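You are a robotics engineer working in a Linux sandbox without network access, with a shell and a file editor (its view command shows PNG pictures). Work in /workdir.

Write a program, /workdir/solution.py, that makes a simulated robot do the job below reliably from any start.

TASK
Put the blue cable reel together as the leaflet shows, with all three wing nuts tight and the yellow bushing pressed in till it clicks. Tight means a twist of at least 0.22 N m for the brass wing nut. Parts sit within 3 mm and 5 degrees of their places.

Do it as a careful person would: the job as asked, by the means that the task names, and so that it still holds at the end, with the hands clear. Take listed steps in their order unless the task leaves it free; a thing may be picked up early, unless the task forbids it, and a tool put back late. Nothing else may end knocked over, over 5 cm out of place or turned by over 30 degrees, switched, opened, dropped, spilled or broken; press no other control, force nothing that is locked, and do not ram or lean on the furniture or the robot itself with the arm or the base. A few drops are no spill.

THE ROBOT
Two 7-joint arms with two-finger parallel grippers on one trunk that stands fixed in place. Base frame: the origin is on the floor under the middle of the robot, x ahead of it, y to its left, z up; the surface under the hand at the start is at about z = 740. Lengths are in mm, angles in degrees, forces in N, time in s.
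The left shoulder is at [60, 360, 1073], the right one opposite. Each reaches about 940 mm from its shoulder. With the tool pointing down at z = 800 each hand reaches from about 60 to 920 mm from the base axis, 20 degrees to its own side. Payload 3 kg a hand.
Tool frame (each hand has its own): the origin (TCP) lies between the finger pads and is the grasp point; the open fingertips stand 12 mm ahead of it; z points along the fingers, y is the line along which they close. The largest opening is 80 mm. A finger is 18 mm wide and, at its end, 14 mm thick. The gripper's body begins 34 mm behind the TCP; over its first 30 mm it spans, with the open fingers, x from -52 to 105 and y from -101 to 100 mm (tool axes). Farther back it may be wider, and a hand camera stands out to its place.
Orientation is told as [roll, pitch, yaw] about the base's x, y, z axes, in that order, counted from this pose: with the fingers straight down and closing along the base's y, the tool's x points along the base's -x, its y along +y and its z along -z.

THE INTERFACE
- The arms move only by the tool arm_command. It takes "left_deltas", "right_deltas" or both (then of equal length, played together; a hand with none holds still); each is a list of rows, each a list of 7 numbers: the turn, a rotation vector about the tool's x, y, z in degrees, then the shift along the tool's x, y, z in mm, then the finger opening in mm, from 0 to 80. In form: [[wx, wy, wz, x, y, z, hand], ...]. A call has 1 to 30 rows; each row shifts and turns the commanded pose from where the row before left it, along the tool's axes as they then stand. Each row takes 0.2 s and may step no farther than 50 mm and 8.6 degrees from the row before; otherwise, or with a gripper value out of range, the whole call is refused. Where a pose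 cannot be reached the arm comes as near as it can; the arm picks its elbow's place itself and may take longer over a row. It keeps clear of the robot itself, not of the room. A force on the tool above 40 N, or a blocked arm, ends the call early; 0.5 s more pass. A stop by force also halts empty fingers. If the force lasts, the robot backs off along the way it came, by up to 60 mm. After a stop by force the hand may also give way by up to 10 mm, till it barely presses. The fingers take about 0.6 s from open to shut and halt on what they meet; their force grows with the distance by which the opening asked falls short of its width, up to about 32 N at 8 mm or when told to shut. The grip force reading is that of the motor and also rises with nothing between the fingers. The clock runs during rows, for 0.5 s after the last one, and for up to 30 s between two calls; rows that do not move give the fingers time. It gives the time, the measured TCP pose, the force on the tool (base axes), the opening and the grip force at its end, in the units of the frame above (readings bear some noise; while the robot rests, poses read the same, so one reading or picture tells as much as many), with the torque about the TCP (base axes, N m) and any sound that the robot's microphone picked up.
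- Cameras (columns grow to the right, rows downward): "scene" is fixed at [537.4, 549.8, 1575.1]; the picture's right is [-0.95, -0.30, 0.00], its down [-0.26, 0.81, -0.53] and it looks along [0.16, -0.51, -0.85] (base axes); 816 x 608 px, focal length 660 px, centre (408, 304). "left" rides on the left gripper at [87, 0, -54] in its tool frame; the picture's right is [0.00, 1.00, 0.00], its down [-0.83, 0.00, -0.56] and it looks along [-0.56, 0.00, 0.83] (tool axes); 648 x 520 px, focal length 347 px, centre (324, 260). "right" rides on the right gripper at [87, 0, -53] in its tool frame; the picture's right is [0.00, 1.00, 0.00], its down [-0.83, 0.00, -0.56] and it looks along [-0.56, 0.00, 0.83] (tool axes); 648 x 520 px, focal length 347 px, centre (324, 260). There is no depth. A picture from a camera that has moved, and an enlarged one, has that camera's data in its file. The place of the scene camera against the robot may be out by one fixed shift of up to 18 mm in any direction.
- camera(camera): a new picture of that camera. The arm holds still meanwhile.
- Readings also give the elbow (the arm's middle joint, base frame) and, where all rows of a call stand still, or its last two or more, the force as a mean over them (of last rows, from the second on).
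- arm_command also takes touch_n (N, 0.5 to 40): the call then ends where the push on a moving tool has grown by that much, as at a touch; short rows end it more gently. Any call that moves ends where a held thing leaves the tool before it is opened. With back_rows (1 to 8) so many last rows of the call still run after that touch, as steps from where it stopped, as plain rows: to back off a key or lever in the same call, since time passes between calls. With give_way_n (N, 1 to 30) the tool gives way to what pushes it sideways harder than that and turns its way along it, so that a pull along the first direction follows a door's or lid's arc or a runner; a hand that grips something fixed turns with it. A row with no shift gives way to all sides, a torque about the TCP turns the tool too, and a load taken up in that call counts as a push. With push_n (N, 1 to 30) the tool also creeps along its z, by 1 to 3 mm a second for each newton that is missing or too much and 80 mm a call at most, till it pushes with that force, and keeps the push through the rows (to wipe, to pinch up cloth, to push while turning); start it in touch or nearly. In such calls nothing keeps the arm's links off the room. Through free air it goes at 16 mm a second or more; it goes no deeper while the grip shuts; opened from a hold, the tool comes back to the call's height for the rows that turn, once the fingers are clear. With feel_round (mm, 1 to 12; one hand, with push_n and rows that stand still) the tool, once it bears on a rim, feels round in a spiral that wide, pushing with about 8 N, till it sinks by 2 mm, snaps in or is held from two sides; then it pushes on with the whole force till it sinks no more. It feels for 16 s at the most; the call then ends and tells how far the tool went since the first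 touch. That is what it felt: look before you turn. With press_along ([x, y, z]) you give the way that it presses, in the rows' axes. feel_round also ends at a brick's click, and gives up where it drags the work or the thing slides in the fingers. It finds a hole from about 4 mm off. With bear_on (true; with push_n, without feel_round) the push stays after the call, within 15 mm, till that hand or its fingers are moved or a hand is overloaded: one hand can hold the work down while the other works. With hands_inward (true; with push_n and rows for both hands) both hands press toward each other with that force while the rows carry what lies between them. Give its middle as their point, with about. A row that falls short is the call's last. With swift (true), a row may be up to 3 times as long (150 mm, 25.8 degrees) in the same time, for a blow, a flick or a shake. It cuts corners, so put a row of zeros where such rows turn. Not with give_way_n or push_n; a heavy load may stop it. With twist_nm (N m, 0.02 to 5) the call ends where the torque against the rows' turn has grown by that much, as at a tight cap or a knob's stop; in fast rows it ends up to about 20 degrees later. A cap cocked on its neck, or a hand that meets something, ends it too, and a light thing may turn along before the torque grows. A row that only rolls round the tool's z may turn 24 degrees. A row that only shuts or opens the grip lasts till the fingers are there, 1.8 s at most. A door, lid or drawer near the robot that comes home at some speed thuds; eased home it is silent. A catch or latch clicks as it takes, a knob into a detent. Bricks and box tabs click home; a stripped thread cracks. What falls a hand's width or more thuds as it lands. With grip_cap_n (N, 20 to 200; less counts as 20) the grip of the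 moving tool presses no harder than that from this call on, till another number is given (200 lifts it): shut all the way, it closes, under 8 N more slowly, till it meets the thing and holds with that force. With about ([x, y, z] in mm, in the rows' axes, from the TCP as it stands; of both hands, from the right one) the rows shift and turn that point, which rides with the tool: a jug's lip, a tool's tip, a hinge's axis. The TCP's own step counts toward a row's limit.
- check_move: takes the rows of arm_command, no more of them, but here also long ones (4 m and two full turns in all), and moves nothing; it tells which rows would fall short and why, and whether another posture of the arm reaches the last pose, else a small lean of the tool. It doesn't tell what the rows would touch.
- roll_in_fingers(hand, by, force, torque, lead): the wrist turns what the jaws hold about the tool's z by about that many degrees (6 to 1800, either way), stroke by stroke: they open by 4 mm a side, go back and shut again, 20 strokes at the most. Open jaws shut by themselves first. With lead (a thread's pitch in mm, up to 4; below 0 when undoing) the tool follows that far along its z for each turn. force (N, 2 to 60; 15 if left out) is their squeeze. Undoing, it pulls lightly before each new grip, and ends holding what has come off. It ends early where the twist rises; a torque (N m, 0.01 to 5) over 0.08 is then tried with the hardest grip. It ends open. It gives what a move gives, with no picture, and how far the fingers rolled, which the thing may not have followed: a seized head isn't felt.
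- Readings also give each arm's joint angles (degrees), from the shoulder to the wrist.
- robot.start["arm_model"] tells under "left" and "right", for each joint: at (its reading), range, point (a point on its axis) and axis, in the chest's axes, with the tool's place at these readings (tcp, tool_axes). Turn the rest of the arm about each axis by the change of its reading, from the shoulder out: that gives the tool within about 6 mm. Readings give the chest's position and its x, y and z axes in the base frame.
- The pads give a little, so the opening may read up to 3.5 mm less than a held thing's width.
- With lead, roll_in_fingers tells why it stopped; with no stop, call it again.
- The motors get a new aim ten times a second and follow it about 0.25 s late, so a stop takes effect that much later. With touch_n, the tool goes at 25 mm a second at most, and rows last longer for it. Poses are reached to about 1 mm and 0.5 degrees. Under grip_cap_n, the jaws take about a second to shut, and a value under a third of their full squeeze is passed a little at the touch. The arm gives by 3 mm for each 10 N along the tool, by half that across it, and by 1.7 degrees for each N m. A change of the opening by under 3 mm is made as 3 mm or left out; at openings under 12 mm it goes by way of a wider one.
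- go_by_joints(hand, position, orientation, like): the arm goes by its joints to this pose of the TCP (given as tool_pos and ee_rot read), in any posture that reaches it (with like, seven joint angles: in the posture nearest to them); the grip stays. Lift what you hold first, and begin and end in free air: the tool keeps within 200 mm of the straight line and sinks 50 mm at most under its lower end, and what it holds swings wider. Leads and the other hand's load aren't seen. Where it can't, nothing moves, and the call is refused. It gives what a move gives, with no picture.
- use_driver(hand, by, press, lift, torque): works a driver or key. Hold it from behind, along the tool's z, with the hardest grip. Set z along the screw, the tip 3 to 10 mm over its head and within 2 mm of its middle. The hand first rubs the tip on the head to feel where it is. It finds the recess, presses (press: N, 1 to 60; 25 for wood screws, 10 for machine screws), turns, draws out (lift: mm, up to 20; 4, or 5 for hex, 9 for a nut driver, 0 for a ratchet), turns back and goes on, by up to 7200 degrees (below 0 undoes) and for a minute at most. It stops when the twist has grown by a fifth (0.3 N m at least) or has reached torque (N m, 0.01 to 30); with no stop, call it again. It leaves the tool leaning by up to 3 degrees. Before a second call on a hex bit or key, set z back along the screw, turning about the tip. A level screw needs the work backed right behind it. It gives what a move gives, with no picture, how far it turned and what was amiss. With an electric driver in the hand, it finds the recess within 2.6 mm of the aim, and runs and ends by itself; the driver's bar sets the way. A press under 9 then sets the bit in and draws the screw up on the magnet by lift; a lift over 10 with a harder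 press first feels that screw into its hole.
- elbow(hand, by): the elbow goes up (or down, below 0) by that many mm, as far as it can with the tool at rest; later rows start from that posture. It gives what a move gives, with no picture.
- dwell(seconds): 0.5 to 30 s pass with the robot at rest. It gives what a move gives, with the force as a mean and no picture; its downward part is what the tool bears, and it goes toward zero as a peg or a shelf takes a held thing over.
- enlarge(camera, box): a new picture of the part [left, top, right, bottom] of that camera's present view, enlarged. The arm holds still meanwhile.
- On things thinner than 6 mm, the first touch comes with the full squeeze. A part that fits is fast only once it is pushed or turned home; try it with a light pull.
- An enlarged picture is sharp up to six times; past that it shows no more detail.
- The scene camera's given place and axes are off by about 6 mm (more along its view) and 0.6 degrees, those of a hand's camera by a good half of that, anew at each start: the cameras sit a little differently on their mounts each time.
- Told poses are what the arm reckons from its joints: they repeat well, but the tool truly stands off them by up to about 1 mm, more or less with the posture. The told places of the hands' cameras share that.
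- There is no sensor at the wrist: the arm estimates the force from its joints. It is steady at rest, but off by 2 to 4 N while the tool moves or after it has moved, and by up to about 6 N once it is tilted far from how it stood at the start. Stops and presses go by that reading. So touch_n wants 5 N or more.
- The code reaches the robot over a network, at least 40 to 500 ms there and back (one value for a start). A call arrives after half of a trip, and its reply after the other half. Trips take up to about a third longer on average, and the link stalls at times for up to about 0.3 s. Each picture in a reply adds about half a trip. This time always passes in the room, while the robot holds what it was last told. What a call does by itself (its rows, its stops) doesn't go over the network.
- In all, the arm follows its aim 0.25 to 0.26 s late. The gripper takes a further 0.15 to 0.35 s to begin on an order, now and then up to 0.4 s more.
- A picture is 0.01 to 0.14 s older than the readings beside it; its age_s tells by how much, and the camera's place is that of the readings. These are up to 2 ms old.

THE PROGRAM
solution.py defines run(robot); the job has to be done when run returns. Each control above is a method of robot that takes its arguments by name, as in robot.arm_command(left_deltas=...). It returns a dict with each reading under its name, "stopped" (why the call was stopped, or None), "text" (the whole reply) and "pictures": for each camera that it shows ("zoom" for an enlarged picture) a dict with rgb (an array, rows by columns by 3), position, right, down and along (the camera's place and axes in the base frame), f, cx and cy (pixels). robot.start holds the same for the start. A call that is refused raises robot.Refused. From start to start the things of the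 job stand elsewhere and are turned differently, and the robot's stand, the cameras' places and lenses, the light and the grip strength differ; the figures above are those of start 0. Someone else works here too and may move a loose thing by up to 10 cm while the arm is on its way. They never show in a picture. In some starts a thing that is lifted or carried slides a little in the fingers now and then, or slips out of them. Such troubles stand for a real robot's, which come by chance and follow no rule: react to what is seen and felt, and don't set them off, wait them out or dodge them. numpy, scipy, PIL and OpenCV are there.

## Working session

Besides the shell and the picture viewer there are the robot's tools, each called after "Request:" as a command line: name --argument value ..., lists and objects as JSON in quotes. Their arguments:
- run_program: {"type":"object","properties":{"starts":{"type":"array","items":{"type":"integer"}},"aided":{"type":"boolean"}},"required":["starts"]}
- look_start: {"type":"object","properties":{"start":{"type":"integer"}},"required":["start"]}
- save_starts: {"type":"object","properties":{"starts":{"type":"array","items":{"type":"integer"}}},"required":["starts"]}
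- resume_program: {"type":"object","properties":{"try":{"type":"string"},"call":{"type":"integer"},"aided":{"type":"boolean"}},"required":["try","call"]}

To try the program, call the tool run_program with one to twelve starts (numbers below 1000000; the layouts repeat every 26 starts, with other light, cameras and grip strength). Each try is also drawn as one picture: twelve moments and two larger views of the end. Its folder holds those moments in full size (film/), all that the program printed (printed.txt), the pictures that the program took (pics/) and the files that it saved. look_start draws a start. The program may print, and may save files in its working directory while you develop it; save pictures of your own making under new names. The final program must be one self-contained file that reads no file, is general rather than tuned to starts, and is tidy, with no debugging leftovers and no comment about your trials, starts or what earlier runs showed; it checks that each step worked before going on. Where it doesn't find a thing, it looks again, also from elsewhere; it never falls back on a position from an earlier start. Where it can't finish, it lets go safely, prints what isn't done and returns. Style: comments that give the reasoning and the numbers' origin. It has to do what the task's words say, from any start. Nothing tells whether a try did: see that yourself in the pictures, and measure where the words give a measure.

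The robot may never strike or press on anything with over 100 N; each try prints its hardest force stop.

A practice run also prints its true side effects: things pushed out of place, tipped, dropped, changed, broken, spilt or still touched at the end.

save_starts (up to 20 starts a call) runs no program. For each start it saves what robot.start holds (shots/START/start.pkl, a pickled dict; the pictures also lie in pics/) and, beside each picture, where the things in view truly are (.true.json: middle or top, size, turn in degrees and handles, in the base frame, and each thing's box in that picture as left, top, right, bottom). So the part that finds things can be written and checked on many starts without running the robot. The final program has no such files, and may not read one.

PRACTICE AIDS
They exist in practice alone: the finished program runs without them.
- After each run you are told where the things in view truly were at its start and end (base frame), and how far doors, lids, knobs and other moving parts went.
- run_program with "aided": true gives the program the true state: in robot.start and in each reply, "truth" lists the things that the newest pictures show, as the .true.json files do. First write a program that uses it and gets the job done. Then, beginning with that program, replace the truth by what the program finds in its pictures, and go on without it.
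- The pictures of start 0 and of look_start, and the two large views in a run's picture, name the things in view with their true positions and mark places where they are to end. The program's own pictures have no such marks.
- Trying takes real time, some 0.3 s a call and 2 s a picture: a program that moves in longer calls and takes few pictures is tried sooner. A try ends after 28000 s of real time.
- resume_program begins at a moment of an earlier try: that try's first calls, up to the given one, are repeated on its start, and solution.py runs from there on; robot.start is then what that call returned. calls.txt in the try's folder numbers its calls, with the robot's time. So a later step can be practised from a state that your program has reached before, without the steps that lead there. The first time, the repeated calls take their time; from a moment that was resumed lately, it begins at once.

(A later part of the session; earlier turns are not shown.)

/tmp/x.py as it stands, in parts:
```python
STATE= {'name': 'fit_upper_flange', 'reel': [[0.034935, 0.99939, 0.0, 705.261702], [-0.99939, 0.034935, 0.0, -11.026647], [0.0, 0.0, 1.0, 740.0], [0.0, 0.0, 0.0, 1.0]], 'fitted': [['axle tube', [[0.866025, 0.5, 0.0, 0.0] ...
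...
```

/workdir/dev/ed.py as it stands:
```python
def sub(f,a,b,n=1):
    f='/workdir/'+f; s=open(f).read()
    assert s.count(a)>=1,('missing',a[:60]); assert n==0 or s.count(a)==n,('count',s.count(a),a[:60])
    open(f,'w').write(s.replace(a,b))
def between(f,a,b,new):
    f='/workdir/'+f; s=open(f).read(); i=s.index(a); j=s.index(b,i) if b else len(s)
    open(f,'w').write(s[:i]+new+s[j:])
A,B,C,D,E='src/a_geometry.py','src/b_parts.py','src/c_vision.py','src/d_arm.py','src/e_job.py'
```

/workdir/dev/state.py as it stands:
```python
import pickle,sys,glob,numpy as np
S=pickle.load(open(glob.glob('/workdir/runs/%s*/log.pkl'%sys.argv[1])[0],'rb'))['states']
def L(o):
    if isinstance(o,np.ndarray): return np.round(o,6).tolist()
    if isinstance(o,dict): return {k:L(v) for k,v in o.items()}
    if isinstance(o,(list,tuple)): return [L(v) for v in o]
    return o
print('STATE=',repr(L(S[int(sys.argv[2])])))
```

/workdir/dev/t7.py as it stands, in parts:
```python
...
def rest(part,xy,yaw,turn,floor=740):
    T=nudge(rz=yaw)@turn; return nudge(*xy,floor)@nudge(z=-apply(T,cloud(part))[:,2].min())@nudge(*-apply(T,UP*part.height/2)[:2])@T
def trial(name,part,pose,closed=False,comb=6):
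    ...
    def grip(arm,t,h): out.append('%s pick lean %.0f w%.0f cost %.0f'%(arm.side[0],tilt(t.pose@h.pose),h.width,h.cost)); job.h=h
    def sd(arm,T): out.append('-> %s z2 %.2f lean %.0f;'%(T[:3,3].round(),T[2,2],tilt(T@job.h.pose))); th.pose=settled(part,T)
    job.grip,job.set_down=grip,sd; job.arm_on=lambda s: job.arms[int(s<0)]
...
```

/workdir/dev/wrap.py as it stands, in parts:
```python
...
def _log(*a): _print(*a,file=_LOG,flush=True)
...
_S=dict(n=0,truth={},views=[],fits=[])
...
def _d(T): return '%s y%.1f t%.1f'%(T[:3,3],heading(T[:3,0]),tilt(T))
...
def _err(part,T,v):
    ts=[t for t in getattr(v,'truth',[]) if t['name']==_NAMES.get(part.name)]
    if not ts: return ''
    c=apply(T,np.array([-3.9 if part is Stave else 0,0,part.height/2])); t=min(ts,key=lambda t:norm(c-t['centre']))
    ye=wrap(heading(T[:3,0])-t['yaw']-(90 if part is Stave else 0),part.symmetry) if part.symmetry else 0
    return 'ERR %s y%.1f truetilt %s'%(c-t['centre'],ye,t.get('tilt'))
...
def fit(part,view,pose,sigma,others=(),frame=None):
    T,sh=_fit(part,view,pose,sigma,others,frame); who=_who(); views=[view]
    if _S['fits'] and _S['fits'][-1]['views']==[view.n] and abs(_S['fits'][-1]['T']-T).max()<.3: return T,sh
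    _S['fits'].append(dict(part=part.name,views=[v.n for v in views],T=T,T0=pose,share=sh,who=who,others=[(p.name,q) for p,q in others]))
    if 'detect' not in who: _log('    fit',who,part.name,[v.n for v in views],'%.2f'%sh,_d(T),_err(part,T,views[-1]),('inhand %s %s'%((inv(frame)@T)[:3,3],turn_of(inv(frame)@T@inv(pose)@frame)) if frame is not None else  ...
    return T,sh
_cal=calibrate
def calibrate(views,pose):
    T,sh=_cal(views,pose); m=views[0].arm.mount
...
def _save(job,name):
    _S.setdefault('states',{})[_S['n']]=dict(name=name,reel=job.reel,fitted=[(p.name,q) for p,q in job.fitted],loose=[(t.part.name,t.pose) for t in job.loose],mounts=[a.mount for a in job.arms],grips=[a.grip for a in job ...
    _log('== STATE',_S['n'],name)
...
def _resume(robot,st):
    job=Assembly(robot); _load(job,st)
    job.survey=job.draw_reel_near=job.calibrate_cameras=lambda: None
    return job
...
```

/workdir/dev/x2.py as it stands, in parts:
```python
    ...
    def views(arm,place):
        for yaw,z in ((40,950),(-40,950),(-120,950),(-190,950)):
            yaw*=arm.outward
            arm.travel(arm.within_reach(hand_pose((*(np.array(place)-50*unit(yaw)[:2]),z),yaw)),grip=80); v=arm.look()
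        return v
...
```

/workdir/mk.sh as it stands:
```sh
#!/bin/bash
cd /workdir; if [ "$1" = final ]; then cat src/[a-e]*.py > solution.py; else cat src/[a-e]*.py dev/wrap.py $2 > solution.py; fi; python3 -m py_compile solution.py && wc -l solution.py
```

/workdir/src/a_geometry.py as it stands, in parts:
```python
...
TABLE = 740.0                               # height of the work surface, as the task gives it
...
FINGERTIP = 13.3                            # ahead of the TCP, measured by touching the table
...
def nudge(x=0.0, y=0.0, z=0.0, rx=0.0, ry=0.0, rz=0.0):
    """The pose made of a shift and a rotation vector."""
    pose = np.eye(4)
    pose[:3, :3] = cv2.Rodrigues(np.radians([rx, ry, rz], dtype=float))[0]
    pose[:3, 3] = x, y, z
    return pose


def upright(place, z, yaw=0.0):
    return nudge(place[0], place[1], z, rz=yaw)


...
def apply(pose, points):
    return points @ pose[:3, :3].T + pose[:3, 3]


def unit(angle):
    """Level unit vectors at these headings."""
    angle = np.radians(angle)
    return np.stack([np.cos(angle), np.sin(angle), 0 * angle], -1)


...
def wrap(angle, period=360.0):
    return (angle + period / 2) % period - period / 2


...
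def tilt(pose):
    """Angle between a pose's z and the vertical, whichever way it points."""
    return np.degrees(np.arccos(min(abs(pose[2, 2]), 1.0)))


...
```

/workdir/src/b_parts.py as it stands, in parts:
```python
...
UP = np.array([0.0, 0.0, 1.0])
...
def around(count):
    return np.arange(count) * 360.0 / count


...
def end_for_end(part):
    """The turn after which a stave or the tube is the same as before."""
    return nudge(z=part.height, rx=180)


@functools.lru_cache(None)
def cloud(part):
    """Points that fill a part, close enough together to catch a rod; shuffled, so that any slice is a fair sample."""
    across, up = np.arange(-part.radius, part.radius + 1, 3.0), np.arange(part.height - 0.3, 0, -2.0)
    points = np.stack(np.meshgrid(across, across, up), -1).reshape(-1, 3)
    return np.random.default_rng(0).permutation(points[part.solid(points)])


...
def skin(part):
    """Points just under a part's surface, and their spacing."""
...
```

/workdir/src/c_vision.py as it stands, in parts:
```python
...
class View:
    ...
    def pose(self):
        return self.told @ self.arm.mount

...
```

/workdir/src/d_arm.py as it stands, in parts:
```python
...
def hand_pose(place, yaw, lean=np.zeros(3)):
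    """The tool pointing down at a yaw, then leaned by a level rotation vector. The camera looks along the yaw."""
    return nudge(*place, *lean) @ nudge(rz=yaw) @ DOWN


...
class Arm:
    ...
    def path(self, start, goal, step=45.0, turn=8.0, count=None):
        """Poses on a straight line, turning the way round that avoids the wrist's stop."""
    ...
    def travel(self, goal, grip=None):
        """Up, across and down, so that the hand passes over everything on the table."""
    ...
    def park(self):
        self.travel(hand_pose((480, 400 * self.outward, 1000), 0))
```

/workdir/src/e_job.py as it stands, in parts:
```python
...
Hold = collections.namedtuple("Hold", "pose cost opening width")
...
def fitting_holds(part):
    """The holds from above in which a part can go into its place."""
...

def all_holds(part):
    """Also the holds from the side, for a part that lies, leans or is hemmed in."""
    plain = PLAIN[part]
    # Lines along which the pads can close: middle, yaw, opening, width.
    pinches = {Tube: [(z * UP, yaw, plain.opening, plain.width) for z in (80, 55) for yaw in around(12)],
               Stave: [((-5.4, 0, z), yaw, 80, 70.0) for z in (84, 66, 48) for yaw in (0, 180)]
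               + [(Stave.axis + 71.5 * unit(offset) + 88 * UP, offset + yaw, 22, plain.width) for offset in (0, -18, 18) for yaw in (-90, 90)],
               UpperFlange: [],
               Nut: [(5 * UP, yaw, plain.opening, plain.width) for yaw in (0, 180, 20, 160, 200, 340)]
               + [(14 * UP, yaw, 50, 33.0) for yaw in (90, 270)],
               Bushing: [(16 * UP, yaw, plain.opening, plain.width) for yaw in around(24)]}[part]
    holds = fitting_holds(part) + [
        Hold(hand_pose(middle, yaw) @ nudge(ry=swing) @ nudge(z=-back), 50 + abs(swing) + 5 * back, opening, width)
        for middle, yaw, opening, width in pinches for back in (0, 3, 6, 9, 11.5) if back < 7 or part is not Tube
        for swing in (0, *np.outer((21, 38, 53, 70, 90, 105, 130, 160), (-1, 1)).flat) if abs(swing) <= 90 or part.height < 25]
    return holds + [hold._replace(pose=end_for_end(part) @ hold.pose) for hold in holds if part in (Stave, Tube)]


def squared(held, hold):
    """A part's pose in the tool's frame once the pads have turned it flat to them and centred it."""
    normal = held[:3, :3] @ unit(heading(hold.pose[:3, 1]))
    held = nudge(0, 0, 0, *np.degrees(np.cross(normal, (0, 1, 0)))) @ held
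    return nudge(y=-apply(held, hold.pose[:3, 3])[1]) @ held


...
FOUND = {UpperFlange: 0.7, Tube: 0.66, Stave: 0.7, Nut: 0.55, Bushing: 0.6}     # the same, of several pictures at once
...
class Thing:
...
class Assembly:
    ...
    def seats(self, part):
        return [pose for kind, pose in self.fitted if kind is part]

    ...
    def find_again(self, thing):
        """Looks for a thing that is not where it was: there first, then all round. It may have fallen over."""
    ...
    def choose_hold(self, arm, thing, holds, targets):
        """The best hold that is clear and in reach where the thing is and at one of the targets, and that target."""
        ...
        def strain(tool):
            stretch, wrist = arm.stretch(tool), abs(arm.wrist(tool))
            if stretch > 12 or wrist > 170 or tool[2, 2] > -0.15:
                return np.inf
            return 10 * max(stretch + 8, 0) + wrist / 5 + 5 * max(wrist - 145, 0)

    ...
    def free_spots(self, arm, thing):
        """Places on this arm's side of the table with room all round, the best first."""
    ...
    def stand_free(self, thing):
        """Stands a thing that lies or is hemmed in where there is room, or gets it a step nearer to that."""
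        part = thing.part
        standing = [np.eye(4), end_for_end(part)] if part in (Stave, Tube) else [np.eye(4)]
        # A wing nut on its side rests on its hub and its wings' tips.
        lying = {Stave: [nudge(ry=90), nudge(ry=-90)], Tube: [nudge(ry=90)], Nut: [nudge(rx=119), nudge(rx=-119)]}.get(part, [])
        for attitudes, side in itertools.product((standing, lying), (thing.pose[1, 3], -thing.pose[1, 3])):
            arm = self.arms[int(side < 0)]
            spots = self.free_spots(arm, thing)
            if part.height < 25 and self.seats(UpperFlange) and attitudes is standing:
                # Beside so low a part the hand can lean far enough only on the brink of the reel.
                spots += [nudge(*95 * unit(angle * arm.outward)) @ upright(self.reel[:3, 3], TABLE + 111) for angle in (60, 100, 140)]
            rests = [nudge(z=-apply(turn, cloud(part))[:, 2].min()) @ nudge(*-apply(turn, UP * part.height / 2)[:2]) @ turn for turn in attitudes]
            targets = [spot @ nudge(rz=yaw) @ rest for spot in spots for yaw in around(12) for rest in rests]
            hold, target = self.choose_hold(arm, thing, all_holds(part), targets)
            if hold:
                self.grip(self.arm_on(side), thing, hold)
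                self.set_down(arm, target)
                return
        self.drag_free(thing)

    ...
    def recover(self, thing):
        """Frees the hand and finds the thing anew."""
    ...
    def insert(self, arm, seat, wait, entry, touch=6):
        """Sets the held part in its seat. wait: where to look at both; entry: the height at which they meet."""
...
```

```bash
cd /workdir && python3 - <<'E'
import sys; sys.path.insert(0,'dev')
from ed import *
sub(E,"def all_holds(part):","@functools.lru_cache(None)\ndef all_holds(part):")
between(E,"    holds = fitting_holds(part) + [\n","def squared(",'''    small = part.height < 25
    holds = [Hold(hand_pose(middle, yaw) @ nudge(ry=swing) @ nudge(x=aside, z=-back), 50 + abs(swing) + 5 * (back + abs(aside)), opening, width)
             for middle, yaw, opening, width in pinches for back in (0, 3, 6, 8, 10, 12, 14) for aside in ((0, -5, 5) if small else (0,))
             for swing in (0, *np.outer((21, 38, 53, 70, 90, 105, 120, 140, 160)[:5 + 4 * small], (-1, 1)).flat)]

    def bites(hold):
        """Whether the part's whole width lies at least 1.5 mm within the pads' rims."""
        x, y, z = apply(inv(hold.pose), skin(part)[0][::5]).T
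        between = y[(abs(x) < 7.5) & (z > -8) & (z < FINGERTIP - 1.5)]
        return len(between) > 0 and np.ptp(between) > hold.width - 1.5

    holds = fitting_holds(part) + list(filter(bites, holds))
    return holds + [hold._replace(pose=end_for_end(part) @ hold.pose) for hold in holds if part in (Stave, Tube)]


def rests(part):
    """Attitudes in which a part can be let go, the best first: standing, else lying level.

    The small parts right themselves from a tilt of 45 degrees. On its side, a wing nut rests on its
    hub and its wings' tips, tilted by 120 degrees.
    """
    for angle in {Nut: (0, 20, 33, 120, 140), Bushing: (0, 20, 33), UpperFlange: (0,)}.get(part, (0, 90)):
        turns = [nudge(rx=tip) if part is Nut else nudge(ry=tip) for tip in {angle, -angle}]
        turns += [end_for_end(part)] * (part in (Stave, Tube) and angle == 0)
        yield angle, [nudge(*-apply(turn, UP * part.height / 2)[:2], -apply(turn, cloud(part))[:, 2].min()) @ turn for turn in turns]


''')
between(E,"        standing = [np.eye(4), end_for_end(part)]","            hold, target = self.choose_hold(arm, thing, all_holds",'''        for (angle, attitudes), side in itertools.product(rests(part), (thing.pose[1, 3], -thing.pose[1, 3])):
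            arm = self.arms[int(side < 0)]
            spots = self.free_spots(arm, thing)
            if part.height < 25 and self.seats(UpperFlange) and angle < 45:
                # Beside so low a part the hand can lean far enough only on the brink of the reel.
                spots += [nudge(*95 * unit(way * arm.outward)) @ upright(self.reel[:3, 3], TABLE + 111) for way in (60, 100, 140)]
            targets = [spot @ nudge(rz=yaw) @ attitude for spot in spots for yaw in around(12) for attitude in attitudes]
''')
sub(E,"tool[2, 2] > -0.15:","tool[2, 2] > -0.05:")
E
python3 dev/t7.py
```

```text
free cvx drag drag drag drag 7s
gap ccv l pick lean 0 w70 cost 170 -> [582. 311. 743.] z2 0.00 lean 0; l pick lean 37 w70 cost 163 -> [606. 465. 739.] z2 1.00 lean 53; 3s
gap ccv l pick lean 0 w70 cost 170 -> [630. 229. 743.] z2 0.00 lean 0; l pick lean 37 w70 cost 163 -> [606. 465. 835.] z2 -1.00 lean 53; 3s
gap cvx drag drag drag drag 6s
tube l pick lean 37 w32 cost 133 -> [600. 255. 831.] z2 -1.00 lean 53; 1s
nut side r pick lean 1 w33 cost 240 -> [691. -88. 853.] z2 0.84 lean 87; r pick lean 12 w33 cost 101 -> [ 617. -240.  739.] z2 1.00 lean 21; 7s
nut over drag drag drag drag 68s
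bush side r pick lean 42 w39 cost 118 -> [758. -72. 849.] z2 1.00 lean 38; 5s
bush over drag drag drag drag 59s
```

```bash
cd /workdir && python3 - <<'E'
import sys; sys.path.insert(0,'dev')
from ed import *
sub(E,"(21, 38, 53, 70, 90, 105, 120, 140, 160)[:5 + 4 * small]","(21, 38, 53, 70, 90, 105, 120, 140, 160, 180)[:5 + 5 * small]")
sub(E,'''        yield angle, [nudge(*-apply(turn, UP * part.height / 2)[:2], -apply(turn, cloud(part))[:, 2].min()) @ turn for turn in turns]
''','''        # The fingertips may come down 3 mm before the part does.
        yield angle, [nudge(*-apply(turn, UP * part.height / 2)[:2], 3 - apply(turn, skin(part)[0])[:, 2].min()) @ turn for turn in turns]
''')
E
sed -i 's/apply(T,cloud(part))/apply(T,skin(part)[0])/; s/th.pose=settled(part,T)/th.pose=settled(part,nudge(z=-3)@T if T[2,2]<.8 else upright(T[:3,3],round((T[2,3]-740)\/111)*111+740))/' dev/t7.py; python3 dev/t7.py
```

```text
free cvx l pick lean 20 w70 cost 180 -> [606. 465. 837.] z2 -1.00 lean 70; 1s
gap ccv l pick lean 0 w70 cost 170 -> [582. 311. 746.] z2 0.00 lean 0; l pick lean 37 w70 cost 163 -> [606. 465. 742.] z2 1.00 lean 53; 3s
gap ccv l pick lean 0 w70 cost 170 -> [630. 229. 746.] z2 0.00 lean 0; l pick lean 37 w70 cost 163 -> [606. 465. 837.] z2 -1.00 lean 53; 3s
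gap cvx drag l pick lean 20 w70 cost 180 -> [606. 465. 742.] z2 1.00 lean 70; 2s
tube l pick lean 37 w32 cost 118 -> [600. 255. 833.] z2 -1.00 lean 53; 1s
nut side r pick lean 14 w33 cost 225 -> [692. -86. 856.] z2 0.94 lean 85; 3s
nut over r pick lean 20 w33 cost 280 -> [ 606. -293.  754.] z2 -0.50 lean 40; r pick lean 15 w33 cost 225 -> [634. -51. 856.] z2 0.94 lean 85; 26s
bush side r pick lean 42 w39 cost 88 -> [758. -72. 854.] z2 1.00 lean 38; 5s
bush over drag drag drag drag 102s
```

```bash
cd /workdir && python3 - <<'E'
import sys; sys.path.insert(0,'dev')
from ed import *
sub('dev/wrap.py',"_cal=calibrate\n",'''_fa=Assembly.find_again
def _find_again(s,t):
    _fa(s,t); _log('    FOUND',t.part.name,_d(t.pose),'z2 %.2f xup %.2f'%(t.pose[2,2],t.pose[2,0]),_err(t.part,t.pose,type('v',(),dict(truth=_S['truth']))))
Assembly.find_again=_find_again
_fall=fit_all
def fit_all(part,views,pose,others):
    T,sh=_fall(part,views,pose,others); _S['fits'].append(dict(part=part.name,views=[v.n for v in views],T=T,T0=pose,share=sh,who='all',others=[(p.name,q) for p,q in others]))
    if sh>.45: _log('      all',part.name,'%.2f'%sh,_d(T),_err(part,T,views[-1]))
    return T,sh
_ch=Assembly.choose_hold
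def _choose_hold(s,arm,t,holds,targets):
    h,T=_ch(s,arm,t,holds,targets)
    if h: _log('    HOLD',arm.side,t.part.name,'cost %.0f w%.0f lean %.0f -> %.0f'%(h.cost,h.width,tilt(t.pose@h.pose),tilt(T@h.pose)),_d(T))
    return h,T
Assembly.choose_hold=_choose_hold
_cal=calibrate
''')
sub('dev/wrap.py',"if 'detect' not in who:","if 'detect' not in who and 'guesses' not in who:")
E
(python3 dev/state.py 031 256; cat <<'E2'
def experiment(robot):
    job=_resume(robot,STATE)
    for yaw,lean in((0,np.zeros(3)),(90,np.zeros(3))):
        job.right.park(); job.left.travel(hand_pose((620,400,1050),yaw,lean),grip=80)
        r=robot.camera(camera='scene'); p=r['pictures']['scene']; d=np.array([620,400,1100])-p['position']; u,v=(d@p['right']/(d@p['along'])*p['f']+p['cx'],d@p['down']/(d@p['along'])*p['f']+p['cy'])
        robot.enlarge(camera='scene',box=[int(max(u-200,0)),int(max(v-170,0)),int(u+200),int(v+170)])
    things=[Thing(p,upright(xy,740)) for p,xy in((Tube,(620,200)),(UpperFlange,(731,-171)),(Stave,(620,320)),(Stave,(720,250)),(Stave,(721,119)),(Stave,(691,-1)))]
    for t in things:
        job.loose.append(t)
        try: job.find_again(t)
        except Stuck as e: _log('STUCK',e); job.loose.remove(t)
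    _save(job,'found')
    for t in things[2:]:
        for k in range(4):
            if t not in job.loose or t.pose[2,2]>.999: break
            try: job.stand_free(t); job.find_again(t)
            except Astray as e: _log('ASTRAY'); job.recover(t)
            except Stuck as e: _log('STUCK',e); break
        _save(job,'stood')
E2
) > /tmp/x.py; ./mk.sh dev /tmp/x.py
```

```text
1825 solution.py
```

Request:
resume_program --try "031_start1" --call 256 --aided true

```text
start 1: the program ran to its end; ended at 1406 s after 1759 calls; force stops 0; side effects: none; picture: runs/032_start1/film.png
truly, at the start (base frame, mm): lower reel flange middle [788.0, 23.0, 801.0], turned -102.0 degrees; barrel stave middle [720.0, 381.0, 795.0], turned -90.0 degrees; barrel stave middle [783.0, 381.0, 795.0], turned -90.0 degrees; barrel stave middle [846.0, 381.0, 795.0], turned -90.0 degrees; barrel stave middle [720.0, 277.0, 795.0], turned -90.0 degrees; barrel stave middle [783.0, 277.0, 795.0], turned -90.0 degrees; barrel stave middle [846.0, 277.0, 795.0], turned -90.0 degrees; axle tube middle [585.0, 104.0, 785.0], turned -72.0 degrees; upper reel flange middle [820.0, -291.0, 755.0], turned -90.0 degrees; axle bushing middle [654.0, -192.0, 751.0], turned -116.0 degrees; brass wing nut middle [568.0, 273.0, 749.0], turned -126.0 degrees; brass wing nut middle [590.0, 346.0, 749.0], turned -87.0 degrees; brass wing nut middle [556.0, -160.0, 749.0], turned -87.0 degrees; stave comb middle [785.0, 329.0, 752.0], turned -90.0 degrees
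truly, at the end (base frame, mm): lower reel flange middle [711.0, 19.0, 801.0], turned -101.0 degrees; barrel stave middle [610.0, 463.0, 787.0], turned -121.0 degrees; barrel stave middle [784.0, 381.0, 795.0], turned -90.0 degrees; barrel stave middle [847.0, 381.0, 795.0], turned -90.0 degrees; barrel stave middle [834.0, 171.0, 748.0], turned -108.0 degrees; barrel stave middle [898.0, -97.0, 748.0], turned -127.0 degrees; barrel stave middle [608.0, 284.0, 787.0], turned -120.0 degrees; axle tube middle [614.0, 182.0, 785.0], turned -72.0 degrees; upper reel flange middle [723.0, -155.0, 760.0], turned -90.0 degrees; axle bushing middle [675.0, -418.0, 751.0], turned -119.0 degrees; brass wing nut middle [556.0, 425.0, 747.0], turned 64.0 degrees; brass wing nut middle [594.0, 479.0, 746.0], turned -176.0 degrees; brass wing nut middle [551.0, -190.0, 746.0], turned -94.0 degrees; stave comb middle [786.0, 329.0, 752.0], turned -90.0 degrees; leaflet middle [1093.0, -12.0, 873.0], turned -81.0 degrees
```

```bash
cd /workdir && grep -vE "look_round|park<|  all " runs/032_start1/log.txt | cut -c1-190 | sed 's/; the commanded.*//' | head -90
```

```text
2 l experiment<run [ 620.3  400.5 1049.4] y0.4 l0.3 f [ 1.7 -0.3  1.4] m0.06 w 79.6 g 0.1 q7 -2 t482 r315 
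6 l experiment<run [ 619.8  400.7 1049.6] y90.3 l0.0 f [ 0.6 -0.1  0. ] m0.15 w 79.6 g 0.1 q7 87 t487 r319 
    FOUND axle tube [613.5 180.5 737.3] y-102.0 t1.3 z2 1.00 xup 0.02 ERR [-0.3 -0.5 -2.2] y0.0 truetilt 0
    FOUND upper flange [ 721.1 -154.7  742.5] y29.7 t3.4 z2 1.00 xup 0.02 ERR [-1.8 -0.6 -2. ] y-0.3 truetilt 3
    FOUND stave [613.3 298.6 742.5] y-41.1 t84.3 z2 0.10 xup -0.98 ERR [-0.4 -0.1 -1. ] y-55.1 truetilt 84
    FOUND stave [679.9 210.6 753.5] y-130.6 t76.0 z2 0.24 xup 0.96 ERR [-0.6  0.8 -0.7] y-156.6 truetilt 104
    FOUND stave [813.7 145.2 742.7] y-109.4 t89.8 z2 0.00 xup -0.99 ERR [-0.3  1.2 -1.3] y-91.4 truetilt 90
    FOUND stave [ 935.2 -124.9  741.1] y55.4 t89.7 z2 0.01 xup -0.99 ERR [-1.1  0.2 -2.7] y92.4 truetilt 90
== STATE 149 found
    HOLD left stave cost 170 w70 lean 16 -> 20 [564.9 488.8 746.1] y-30.0 t90.0
152 l grip<stand_free [684.7 323.4 930.3] y12.7 l16.5 f [ 1.1  0.9 -0.2] m0.09 w 79.6 g 0.3 q7 -12 t902 r696 
153 l grip<stand_free [685.4 324.1 796.2] y12.7 l16.5 f [2.  0.1 0.9] m-0.05 w 79.6 g 0.1 q7 -16 t904 r697 
    fit grip<stand_free stave [154] 0.75 [614.  298.3 742.4] y-40.4 t84.3 ERR [ 0.3 -0.4 -1.1] y-54.4 truetilt 84 inhand [-45.1 -12.2  -4.8] [ 0.2 -0.   0.1]
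155 l grip<stand_free [684.1 321.8 784.8] y12.7 l16.5 f [3.4 0.4 1.8] m-0.04 w 79.6 g 0.1 q7 -16 t905 r698 
156 l grip<stand_free [680.  317.7 764.1] y12.8 l16.1 f [ 0.8 -0.6  1.8] m-0.08 w 79.6 g 0.1 q7 -17 t907 r699 
157 l grip<stand_free [679.5 317.6 764. ] y12.8 l16.1 f [ 2.  -0.1  1.5] m-0.09 w 70.0 g 34.0 q7 -17 t908 r700 
158 l grip<stand_free [679.5 317.8 769.7] y12.8 l16.0 f [ 2.6 -0.7  0.9] m-0.22 w 70.0 g 34.2 q7 -17 t909 r701 
159 l carry<set_down [625.6 454.  774.9] y-29.7 l19.8 f [ 2.7 -0.7  1. ] m-0.07 w 70.0 g 33.8 q7 -57 t913 r705 
160 l set_down<stand_free [625.8 454.  774.5] y-30.2 l20.0 f [ 1.9 -0.5  4.6] m-0.03 w 70.0 g 33.9 q7 -57 t914 r706 
161 l set_down<stand_free [626.6 453.8 763.4] y-30.1 l19.8 f [ 0.7 -0.2  0. ] m-0.05 w 69.8 g 33.3 q7 -57 t916 r708 stopped in row 6 (left hand): touch
162 l set_down<stand_free [625.5 454.1 763.5] y-30.2 l19.8 f [1.1 0.1 0.5] m-0.04 w 79.9 g 0.1 q7 -57 t918 r710 
163 l set_down<stand_free [631.9 450.  784.4] y-30.1 l19.7 f [1.4 1.5 0.3] m-0.08 w 79.9 g 0.1 q7 -57 t919 r711 
    FOUND stave [644.2 443.2 742.4] y125.3 t74.0 z2 0.28 xup -0.95 ERR [-0.9  0.8 -0.8] y157.3 truetilt 106
    HOLD left stave cost 103 w70 lean 22 -> 53 [606.  465.  742.5] y150.0 t0.0
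174 l grip<stand_free [570.9 477.1 933.3] y-33.0 l22.0 f [ 1.4 -1.1  1.3] m0.13 w 79.9 g 0.1 q7 -92 t945 r734 
175 l grip<stand_free [571.1 478.2 813. ] y-32.9 l22.1 f [ 1.9 -0.2  1.7] m0.01 w 79.9 g 0.1 q7 -118 t947 r735 
    fit grip<stand_free stave [176] 0.76 [644.4 443.1 742.5] y125.7 t73.9 ERR [-0.5  0.7 -0.6] y157.7 truetilt 106 inhand [ 40.  -22.7 -13. ] [-0.   0.2 -0.1]
177 l grip<stand_free [576.3 477.3 803.3] y-32.9 l22.1 f [0.3 0.8 1.7] m0.10 w 79.9 g 0.1 q7 -118 t948 r736 
178 l grip<stand_free [590.6 473.1 766.5] y-33.0 l22.0 f [ 0.3 -0.4  6.7] m0.09 w 79.9 g 0.1 q7 -119 t950 r738 
179 l grip<stand_free [590.9 473.1 766.8] y-33.0 l22.0 f [1.8 0.4 6.3] m0.03 w 70.4 g 34.4 q7 -119 t952 r740 
180 l grip<stand_free [590.4 473.  771.8] y-33.2 l21.8 f [0.2 0.7 2.3] m-0.02 w 70.4 g 34.0 q7 -119 t953 r741 
181 l carry<set_down [611.6 461.1 811.6] y-29.8 l52.8 f [ 2.2 -1.   0.5] m-0.03 w 70.4 g 33.8 q7 -53 t959 r747 
182 l set_down<stand_free [611.8 460.9 819.7] y-29.9 l53.2 f [ 1.4 -0.6  0.2] m-0.07 w 70.4 g 34.3 q7 -54 t960 r748 
183 l set_down<stand_free [611.7 462.  805.4] y-29.9 l53.2 f [ 2.  -0.5  2.1] m-0.04 w 70.4 g 33.6 q7 -53 t962 r750 stopped in row 7 (left hand): touch
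184 l set_down<stand_free [611.7 462.  805.4] y-29.9 l53.2 f [ 2.  -0.6  2. ] m-0.05 w 79.9 g 0.1 q7 -53 t963 r751 
185 l set_down<stand_free [639.  446.1 829.4] y-29.8 l53.2 f [1.  0.8 0.9] m-0.09 w 79.9 g 0.1 q7 -52 t965 r752 
    FOUND stave [606.4 465.5 740. ] y149.5 t0.0 z2 1.00 xup 0.00 ERR [-0.2  0.5  0.5] y-179.5 truetilt 180
== STATE 195 stood
    HOLD left stave cost 160 w70 lean 8 -> 70 [606.  285.  742.5] y150.0 t0.0
197 l grip<stand_free [760.4 243.6 929.9] y27.0 l8.5 f [1.2 1.2 2.1] m0.09 w 79.9 g 0.0 q7 12 t993 r777 
198 l grip<stand_free [761.7 243.8 810.9] y26.9 l8.5 f [ 1.5 -0.4  0.7] m0.06 w 79.9 g 0.0 q7 12 t995 r778 
    fit grip<stand_free stave [199] 0.96 [680.6 210.6 753.3] y-130.5 t76.0 ERR [ 0.1  0.7 -1. ] y-156.5 truetilt 104 inhand [-41.2 -19.4 -11.7] [-0.   0.1 -0. ]
200 l grip<stand_free [759.4 243.5 799.6] y26.5 l8.5 f [ 1.5 -0.4  2.1] m0.10 w 79.9 g 0.1 q7 11 t996 r779 
201 l grip<stand_free [757.2 245.  776.5] y26.5 l8.5 f [ 2.4 -1.   0.3] m0.05 w 79.9 g 0.0 q7 11 t998 r780 
202 l grip<stand_free [757.3 245.  776.6] y26.5 l8.5 f [ 2.5 -1.   0.1] m0.05 w 70.2 g 34.3 q7 11 t1000 r782 
203 l grip<stand_free [757.4 245.2 782.5] y26.5 l8.5 f [ 2.4 -0.1  0.7] m-0.03 w 70.2 g 33.5 q7 11 t1001 r783 
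205 l carry<set_down [604.2 286.2 834.7] y-29.6 l69.9 f [0.  1.  2.6] m-0.03 w 70.2 g 34.1 q7 -136 t1009 r791 
206 l set_down<stand_free [604.3 286.4 842. ] y-29.7 l69.9 f [-0.3  0.5  2.6] m-0.12 w 70.2 g 34.1 q7 -136 t1010 r792 
207 l set_down<stand_free [603.4 286.3 828. ] y-30.0 l70.3 f [-1.7  0.2  5. ] m0.06 w 70.2 g 33.8 q7 -136 t1012 r794 stopped in row 8 (left hand): touch
208 l set_down<stand_free [603.5 286.2 828. ] y-30.0 l70.3 f [-1.4  0.   4.5] m0.09 w 79.9 g 0.1 q7 -136 t1014 r795 
209 l set_down<stand_free [585.5 296.6 835.8] y-30.0 l70.3 f [-0.4  2.   2.3] m-0.24 w 79.9 g 0.1 q7 -137 t1015 r796 
    FOUND stave [604.6 285.8 740. ] y150.0 t0.0 z2 1.00 xup 0.00 ERR [ 0.  -0.1  0.5] y-180.0 truetilt 180
== STATE 219 stood
220 check left hand would fall short: row 4 (row 4: the arm is stretched; short by 5.0 mm and 0.0 degrees; no clear posture reaches the last pose from here; it does with the tool t
221 check left hand would fall short: row 4 (row 4: the arm is stretched; short by 5.0 mm and 0.0 degrees; no clear posture reaches the last pose from here; it does with the tool t
222 check left hand would fall short: row 4 (row 4: the arm is stretched; short by 5.0 mm and 0.0 degrees; no clear posture reaches the last pose from here; it does with the tool t
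223 check left hand would fall short: row 4 (row 4: the arm is stretched; short by 5.0 mm and 0.0 degrees; no clear posture reaches the last pose from here; it does with the tool t
224 check left hand would fall short: row 5 (row 5: the arm is stretched; short by 5.0 mm and 0.0 degrees; no clear posture reaches the last pose from here; it does with the tool t
225 check left hand would fall short: row 4 (row 4: the arm is stretched; short by 5.0 mm and 0.0 degrees; no clear posture reaches the last pose from here; it does with the tool t
226 check left hand would fall short: row 5 (row 5: the arm is stretched; short by 5.0 mm and 0.0 degrees; no clear posture reaches the last pose from here; it does with the tool t
227 check left hand would fall short: row 3 (row 3: the arm is stretched; short by 5.0 mm and 0.0 degrees; no clear posture reaches the last pose from here; it does with the tool t
228 check left hand would fall short: row 5 (row 5: the arm is stretched; short by 5.0 mm and 0.0 degrees; no clear posture reaches the last pose from here; it does with the tool t
229 check left hand would fall short: row 3 (row 3: the arm is stretched; short by 5.0 mm and 0.0 degrees; no clear posture reaches the last pose from here; it does with the tool t
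230 check left hand would fall short: row 3 (row 3: the arm is stretched; short by 5.0 mm and 0.0 degrees; no clear posture reaches the last pose from here; it does with the tool t
231 check left hand would fall short: row 3 (row 3: the arm is stretched; short by 5.0 mm and 0.0 degrees; no clear posture reaches the last pose from here; it does with the tool t
232 check left hand would fall short: row 3 (row 3: the arm is stretched; short by 5.0 mm and 0.0 degrees; no clear posture reaches the last pose from here; it does with the tool t
233 check left hand would fall short: row 6 (row 6: the arm is stretched; short by 5.0 mm and 0.0 degrees; no clear posture reaches the last pose from here; it does with the tool t
234 check left hand would fall short: row 3 (row 3: the arm is stretched; short by 5.0 mm and 0.0 degrees; no clear posture reaches the last pose from here; it does with the tool t
235 check left hand would fall short: row 6 (row 6: the arm is stretched; short by 5.0 mm and 0.0 degrees; no clear posture reaches the last pose from here; it does with the tool t
236 check left hand would fall short: row 3 (row 3: the arm is stretched; short by 4.0 mm and 0.0 degrees; no clear posture reaches the last pose from here; it does with the tool t
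237 check left hand would fall short: row 6 (row 6: the arm is stretched; short by 5.0 mm and 0.0 degrees; no clear posture reaches the last pose from here; it does with the tool t
238 check left hand would fall short: row 4 (row 4: the arm is stretched; short by 45.0 mm and 0.0 degrees; no clear posture reaches the last pose from here)
239 check left hand would fall short: row 4 (row 4: the arm is stretched; short by 45.0 mm and 0.0 degrees; no clear posture reaches the last pose from here)
240 check left hand would fall short: row 4 (row 4: the arm is stretched; short by 45.0 mm and 0.0 degrees; no clear posture reaches the last pose from here)
241 check left hand would fall short: row 4 (row 4: the arm is stretched; short by 45.0 mm and 0.0 degrees; no clear posture reaches the last pose from here)
242 check left hand would fall short: row 5 (row 5: the arm is stretched; short by 45.0 mm and 0.0 degrees; no clear posture reaches the last pose from here)
243 check left hand would fall short: row 4 (row 4: the arm is stretched; short by 45.0 mm and 0.0 degrees; no clear posture reaches the last pose from here)
244 check left hand would fall short: row 5 (row 5: the arm is stretched; short by 45.0 mm and 0.0 degrees; no clear posture reaches the last pose from here)
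245 check left hand would fall short: row 3 (row 3: the arm is stretched; short by 45.0 mm and 0.0 degrees; no clear posture reaches the last pose from here)
246 check left hand would fall short: row 5 (row 5: the arm is stretched; short by 45.0 mm and 0.0 degrees; no clear posture reaches the last pose from here)
247 check left hand would fall short: row 3 (row 3: the arm is stretched; short by 45.0 mm and 0.0 degrees; no clear posture reaches the last pose from here)
248 check left hand would fall short: row 5 (row 5: the arm is stretched; short by 45.0 mm and 0.0 degrees; no clear posture reaches the last pose from here)
249 check left hand would fall short: row 3 (row 3: the arm is stretched; short by 45.0 mm and 0.0 degrees; no clear posture reaches the last pose from here)
250 check left hand would fall short: row 5 (row 5: the arm is stretched; short by 45.0 mm and 0.0 degrees; no clear posture reaches the last pose from here)
251 check left hand would fall short: row 3 (row 3: the arm is stretched; short by 45.0 mm and 0.0 degrees; no clear posture reaches the last pose from here)
252 check left hand would fall short: row 3 (row 3: the arm is stretched; short by 45.0 mm and 0.0 degrees; no clear posture reaches the last pose from here)
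253 check left hand would fall short: row 6 (row 6: the arm is stretched; short by 45.0 mm and 0.0 degrees; no clear posture reaches the last pose from here)
254 check left hand would fall short: row 3 (row 3: the arm is stretched; short by 45.0 mm and 0.0 degrees; no clear posture reaches the last pose from here)
255 check left hand would fall short: row 6 (row 6: the arm is stretched; short by 45.0 mm and 0.0 degrees; no clear posture reaches the last pose from here)
256 check left hand would fall short: row 3 (row 3: the arm is stretched; short by 45.0 mm and 0.0 degrees; no clear posture reaches the last pose from here)
```

```bash
cd /workdir && awk '/STATE 219/{f=1} f' runs/032_start1/log.txt | grep -vE "look_round|park<| check |  all " | cut -c1-150 | sed 's/; the commanded.*//' | head -30; grep "  all " runs/032_start1/log.txt | cut -c11-100 | head -24; grep " check " runs/032_start1/log.txt | sed 's/.*(row [0-9]*: //; s/;.*//' | sort | uniq -c; ls runs/032_start1/pics | grep -i zoom; python3 -c "
from PIL import Image
import glob
fs=sorted(glob.glob('runs/032_start1/pics/*zoom*.png')); ims=[Image.open(f).convert('RGB') for f in fs]; ims=[i.resize((640,int(640*i.height/i.width))) for i in ims]
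W=Image.new('RGB',(1280,ims[0].height)); W.paste(ims[0],(0,0)); W.paste(ims[1],(640,0)); W.save('pics/m.png')"
```

```text
== STATE 219 stood
273 l drag_free<stand_free [767.9 160.8 929.9] y-59.9 l0.4 f [ 1.  -0.7  0.9] m0.07 w 14.0 g 0.1 q7 -65 t1051 r835 
274 l drag_free<stand_free [768.4 160.4 773.2] y-60.0 l0.2 f [1.6 0.1 1.3] m0.08 w 14.0 g 0.1 q7 -67 t1053 r836 
275 l drag_free<stand_free [768.5 160.  762.8] y-60.0 l0.2 f [ 1.5 -0.7  2.3] m0.02 w 14.0 g 0.1 q7 -67 t1055 r837 stopped in row 6 (left hand): touch
276 l drag_free<stand_free [804.4 159.9 762.5] y-60.1 l0.2 f [-0.4  1.3  4.4] m0.03 w 14.0 g 0.0 q7 -63 t1057 r839 
277 l drag_free<stand_free [804.2 160.  927.8] y-60.0 l0.0 f [ 2.8 -0.6 -0.3] m0.13 w 14.0 g 0.1 q7 -62 t1058 r841 
    FOUND stave [848.7 145.6 742.5] y-107.9 t90.0 z2 0.00 xup -0.99 ERR [-0.4  0.5 -1.6] y-89.9 truetilt 90
409 l drag_free<stand_free [803.3 160.1 929.7] y-59.8 l0.1 f [2.1 0.8 1.2] m-0.03 w 14.2 g 0.0 q7 -62 t1103 r907 
410 l drag_free<stand_free [802.1 160.  772.2] y-59.8 l0.1 f [ 0.8 -0.5  0. ] m-0.04 w 14.2 g 0.0 q7 -63 t1105 r908 
411 l drag_free<stand_free [803.2 160.6 762.7] y-59.8 l0.1 f [ 0.9 -1.   1.7] m-0.03 w 14.2 g 0.1 q7 -63 t1107 r909 stopped in row 6 (left hand): touc
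412 l drag_free<stand_free [835.8 173.  762.7] y-59.9 l0.3 f [ 0.9 -2.   6.4] m-0.04 w 14.2 g 0.2 q7 -56 t1108 r911 
413 l drag_free<stand_free [836.7 172.9 926.5] y-59.9 l0.2 f [ 2.1 -0.3 -0.3] m0.07 w 14.2 g 0.1 q7 -59 t1110 r912 
    FOUND stave [880.5 159.  741.9] y-107.7 t90.0 z2 0.00 xup -0.99 ERR [-0.6  0.9 -2.2] y-89.7 truetilt 90
703 l drag_free<stand_free [835.2 174.1 928.6] y-59.7 l0.2 f [1.7 0.5 1.7] m0.01 w 14.2 g 0.0 q7 -59 t1181 r1039 
704 l drag_free<stand_free [834.7 173.9 772.1] y-59.8 l0.2 f [1.  0.2 2.2] m0.06 w 14.2 g 0.0 q7 -58 t1183 r1040 
705 l drag_free<stand_free [835.7 173.8 762.6] y-59.8 l0.2 f [1.5 1.1 2.2] m0.11 w 14.2 g 0.0 q7 -56 t1185 r1041 stopped in row 6 (left hand): touch; 
706 l drag_free<stand_free [803.4 160.8 762.8] y-60.1 l0.1 f [ 3.6 -0.4  5.3] m0.05 w 14.2 g 0.1 q7 -65 t1187 r1043 
707 l drag_free<stand_free [802.4 160.4 927.6] y-60.1 l0.0 f [ 2.4 -1.2  1.6] m-0.01 w 14.2 g 0.1 q7 -65 t1188 r1044 
    FOUND stave [848.2 144.3 742.2] y-108.2 t90.0 z2 0.00 xup -0.99 ERR [ 0.1  0.4 -1.9] y-90.2 truetilt 90
839 l drag_free<stand_free [803.1 159.3 929.3] y-59.9 l0.1 f [ 1.1 -1.   1.6] m-0.10 w 14.2 g 0.0 q7 -64 t1234 r1110 
840 l drag_free<stand_free [802.9 158.8 771.8] y-60.0 l0.1 f [1.1 0.1 2.2] m-0.02 w 14.2 g 0.0 q7 -65 t1236 r1111 
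841 l drag_free<stand_free [803.2 159.6 762.7] y-60.0 l0.1 f [2.7 0.1 1.7] m-0.03 w 14.2 g 0.1 q7 -64 t1237 r1113 stopped in row 6 (left hand): touch;
842 l drag_free<stand_free [835.3 171.7 762.8] y-60.0 l0.1 f [ 0.  -0.7  6.6] m0.03 w 14.2 g 0.2 q7 -56 t1239 r1114 
843 l drag_free<stand_free [834.7 173.3 927.3] y-60.0 l0.1 f [ 2.2 -1.6  1. ] m0.02 w 14.2 g 0.0 q7 -60 t1241 r1115 
    FOUND stave [878.9 157.4 741.7] y-110.3 t89.6 z2 0.01 xup -0.99 ERR [-0.2  1.3 -2.2] y-92.3 truetilt 90
== STATE 851 stood
STUCK no way to grip the stave
== STATE 1759 stood
axle tube 0.63 [612.6 181.8 826.2] y-10.7 t1.7 ERR [-0.5  0.8 -4.3] y0.0 truetilt 0
axle tube 0.61 [673.9 229.3 754.8] y81.3 t84.6 ERR [101.9  64.4 -25.9] y0.0 truetilt 0
axle tube 0.54 [685.5 129.  757.9] y144.2 t77.4 ERR [113.3 -67.9 -37. ] y0.0 truetilt 0
axle tube 0.65 [612.5 182.1 826.1] y-12.4 t1.6 ERR [-0.3  0.7 -4.4] y0.0 truetilt 0
axle tube 0.56 [673.7 229.3 755.6] y74.6 t84.8 ERR [101.7  64.3 -25.3] y0.0 truetilt 0
axle tube 0.58 [720.  155.5 748.3] y-109.7 t89.4 ERR [149.3 -40.5 -37.1] y0.0 truetilt 0
axle tube 0.48 [677.7 232.5 743.8] y-1.4 t60.1 ERR [100.6  64.4 -18.5] y0.0 truetilt 0
axle tube 0.50 [690.8 203.3 741.9] y6.7 t60.1 ERR [110.   42.6 -20.4] y0.0 truetilt 0
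axle tube 0.60 [678.7 225.8 745.5] y39.1 t69.4 ERR [102.3  63.9 -23.5] y0.0 truetilt 0
axle tube 0.56 [679.6 227.1 743.2] y84.3 t63.9 ERR [101.3  64.9 -21.8] y0.0 truetilt 0
axle tube 0.45 [674.8 230.3 748.1] y31.5 t76.6 ERR [103.4  60.2 -26.3] y0.0 truetilt 0
axle tube 0.73 [613.9 182.5 828.3] y130.9 t1.3 ERR [-0.3 -0.5 -2.2] y0.0 truetilt 0
axle tube 0.58 [673.9 229.2 747.5] y-62.0 t69.3 ERR [ 98.6  64.9 -21.5] y0.0 truetilt 0
upper flange 0.91 [ 721.1 -154.7  742.5] y29.7 t3.4 ERR [-1.8 -0.6 -2. ] y-0.3 truetilt 3
upper flange 0.91 [ 721.1 -154.7  742.5] y29.7 t3.4 ERR [-1.8 -0.6 -2. ] y-0.3 truetilt 3
upper flange 0.91 [ 721.1 -154.7  742.5] y29.7 t3.4 ERR [-1.8 -0.6 -2. ] y-0.3 truetilt 3
upper flange 0.91 [ 721.1 -154.7  742.5] y29.7 t3.4 ERR [-1.8 -0.6 -2. ] y-0.3 truetilt 3
stave 0.92 [704.9 322.3 751.9] y-41.1 t84.3 ERR [-0.4 -0.1 -1. ] y-55.1 truetilt 84
stave 0.78 [680.1 210.6 753. ] y-129.9 t76.3 ERR [-0.4  0.7 -1.4] y-155.9 truetilt 104
stave 0.71 [611.9 300.4 755.4] y131.6 t86.0 ERR [-0.7  0.3  2.8] y117.6 truetilt 84
stave 0.96 [763.6 249.3 776.6] y-130.6 t76.0 ERR [-0.6  0.8 -0.7] y-156.6 truetilt 104
stave 0.77 [813.6 144.4 742.5] y-109.9 t89.7 ERR [-0.4  0.5 -1.4] y-91.9 truetilt 90
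stave 0.59 [814.1 145.9 750.6] y73.9 t89.6 ERR [-0.4  0.3 -1.5] y91.9 truetilt 90
stave 0.56 [682.7 213.4 741.3] y44.3 t72.8 ERR [ 0.1  1.3 -2.9] y18.3 truetilt 104
      3 joint 1, 3 at its end (1 is at the shoulder)
      2 joint 2 at its end (1 is at the shoulder)
      7 joint 2, 7 at its end (1 is at the shoulder)
     10 joint 3 at its end (1 is at the shoulder)
     24 joint 3, 7 at its end (1 is at the shoulder)
   1437 the arm is stretched
299_zoom.json
299_zoom.png
303_zoom.json
303_zoom.png
```

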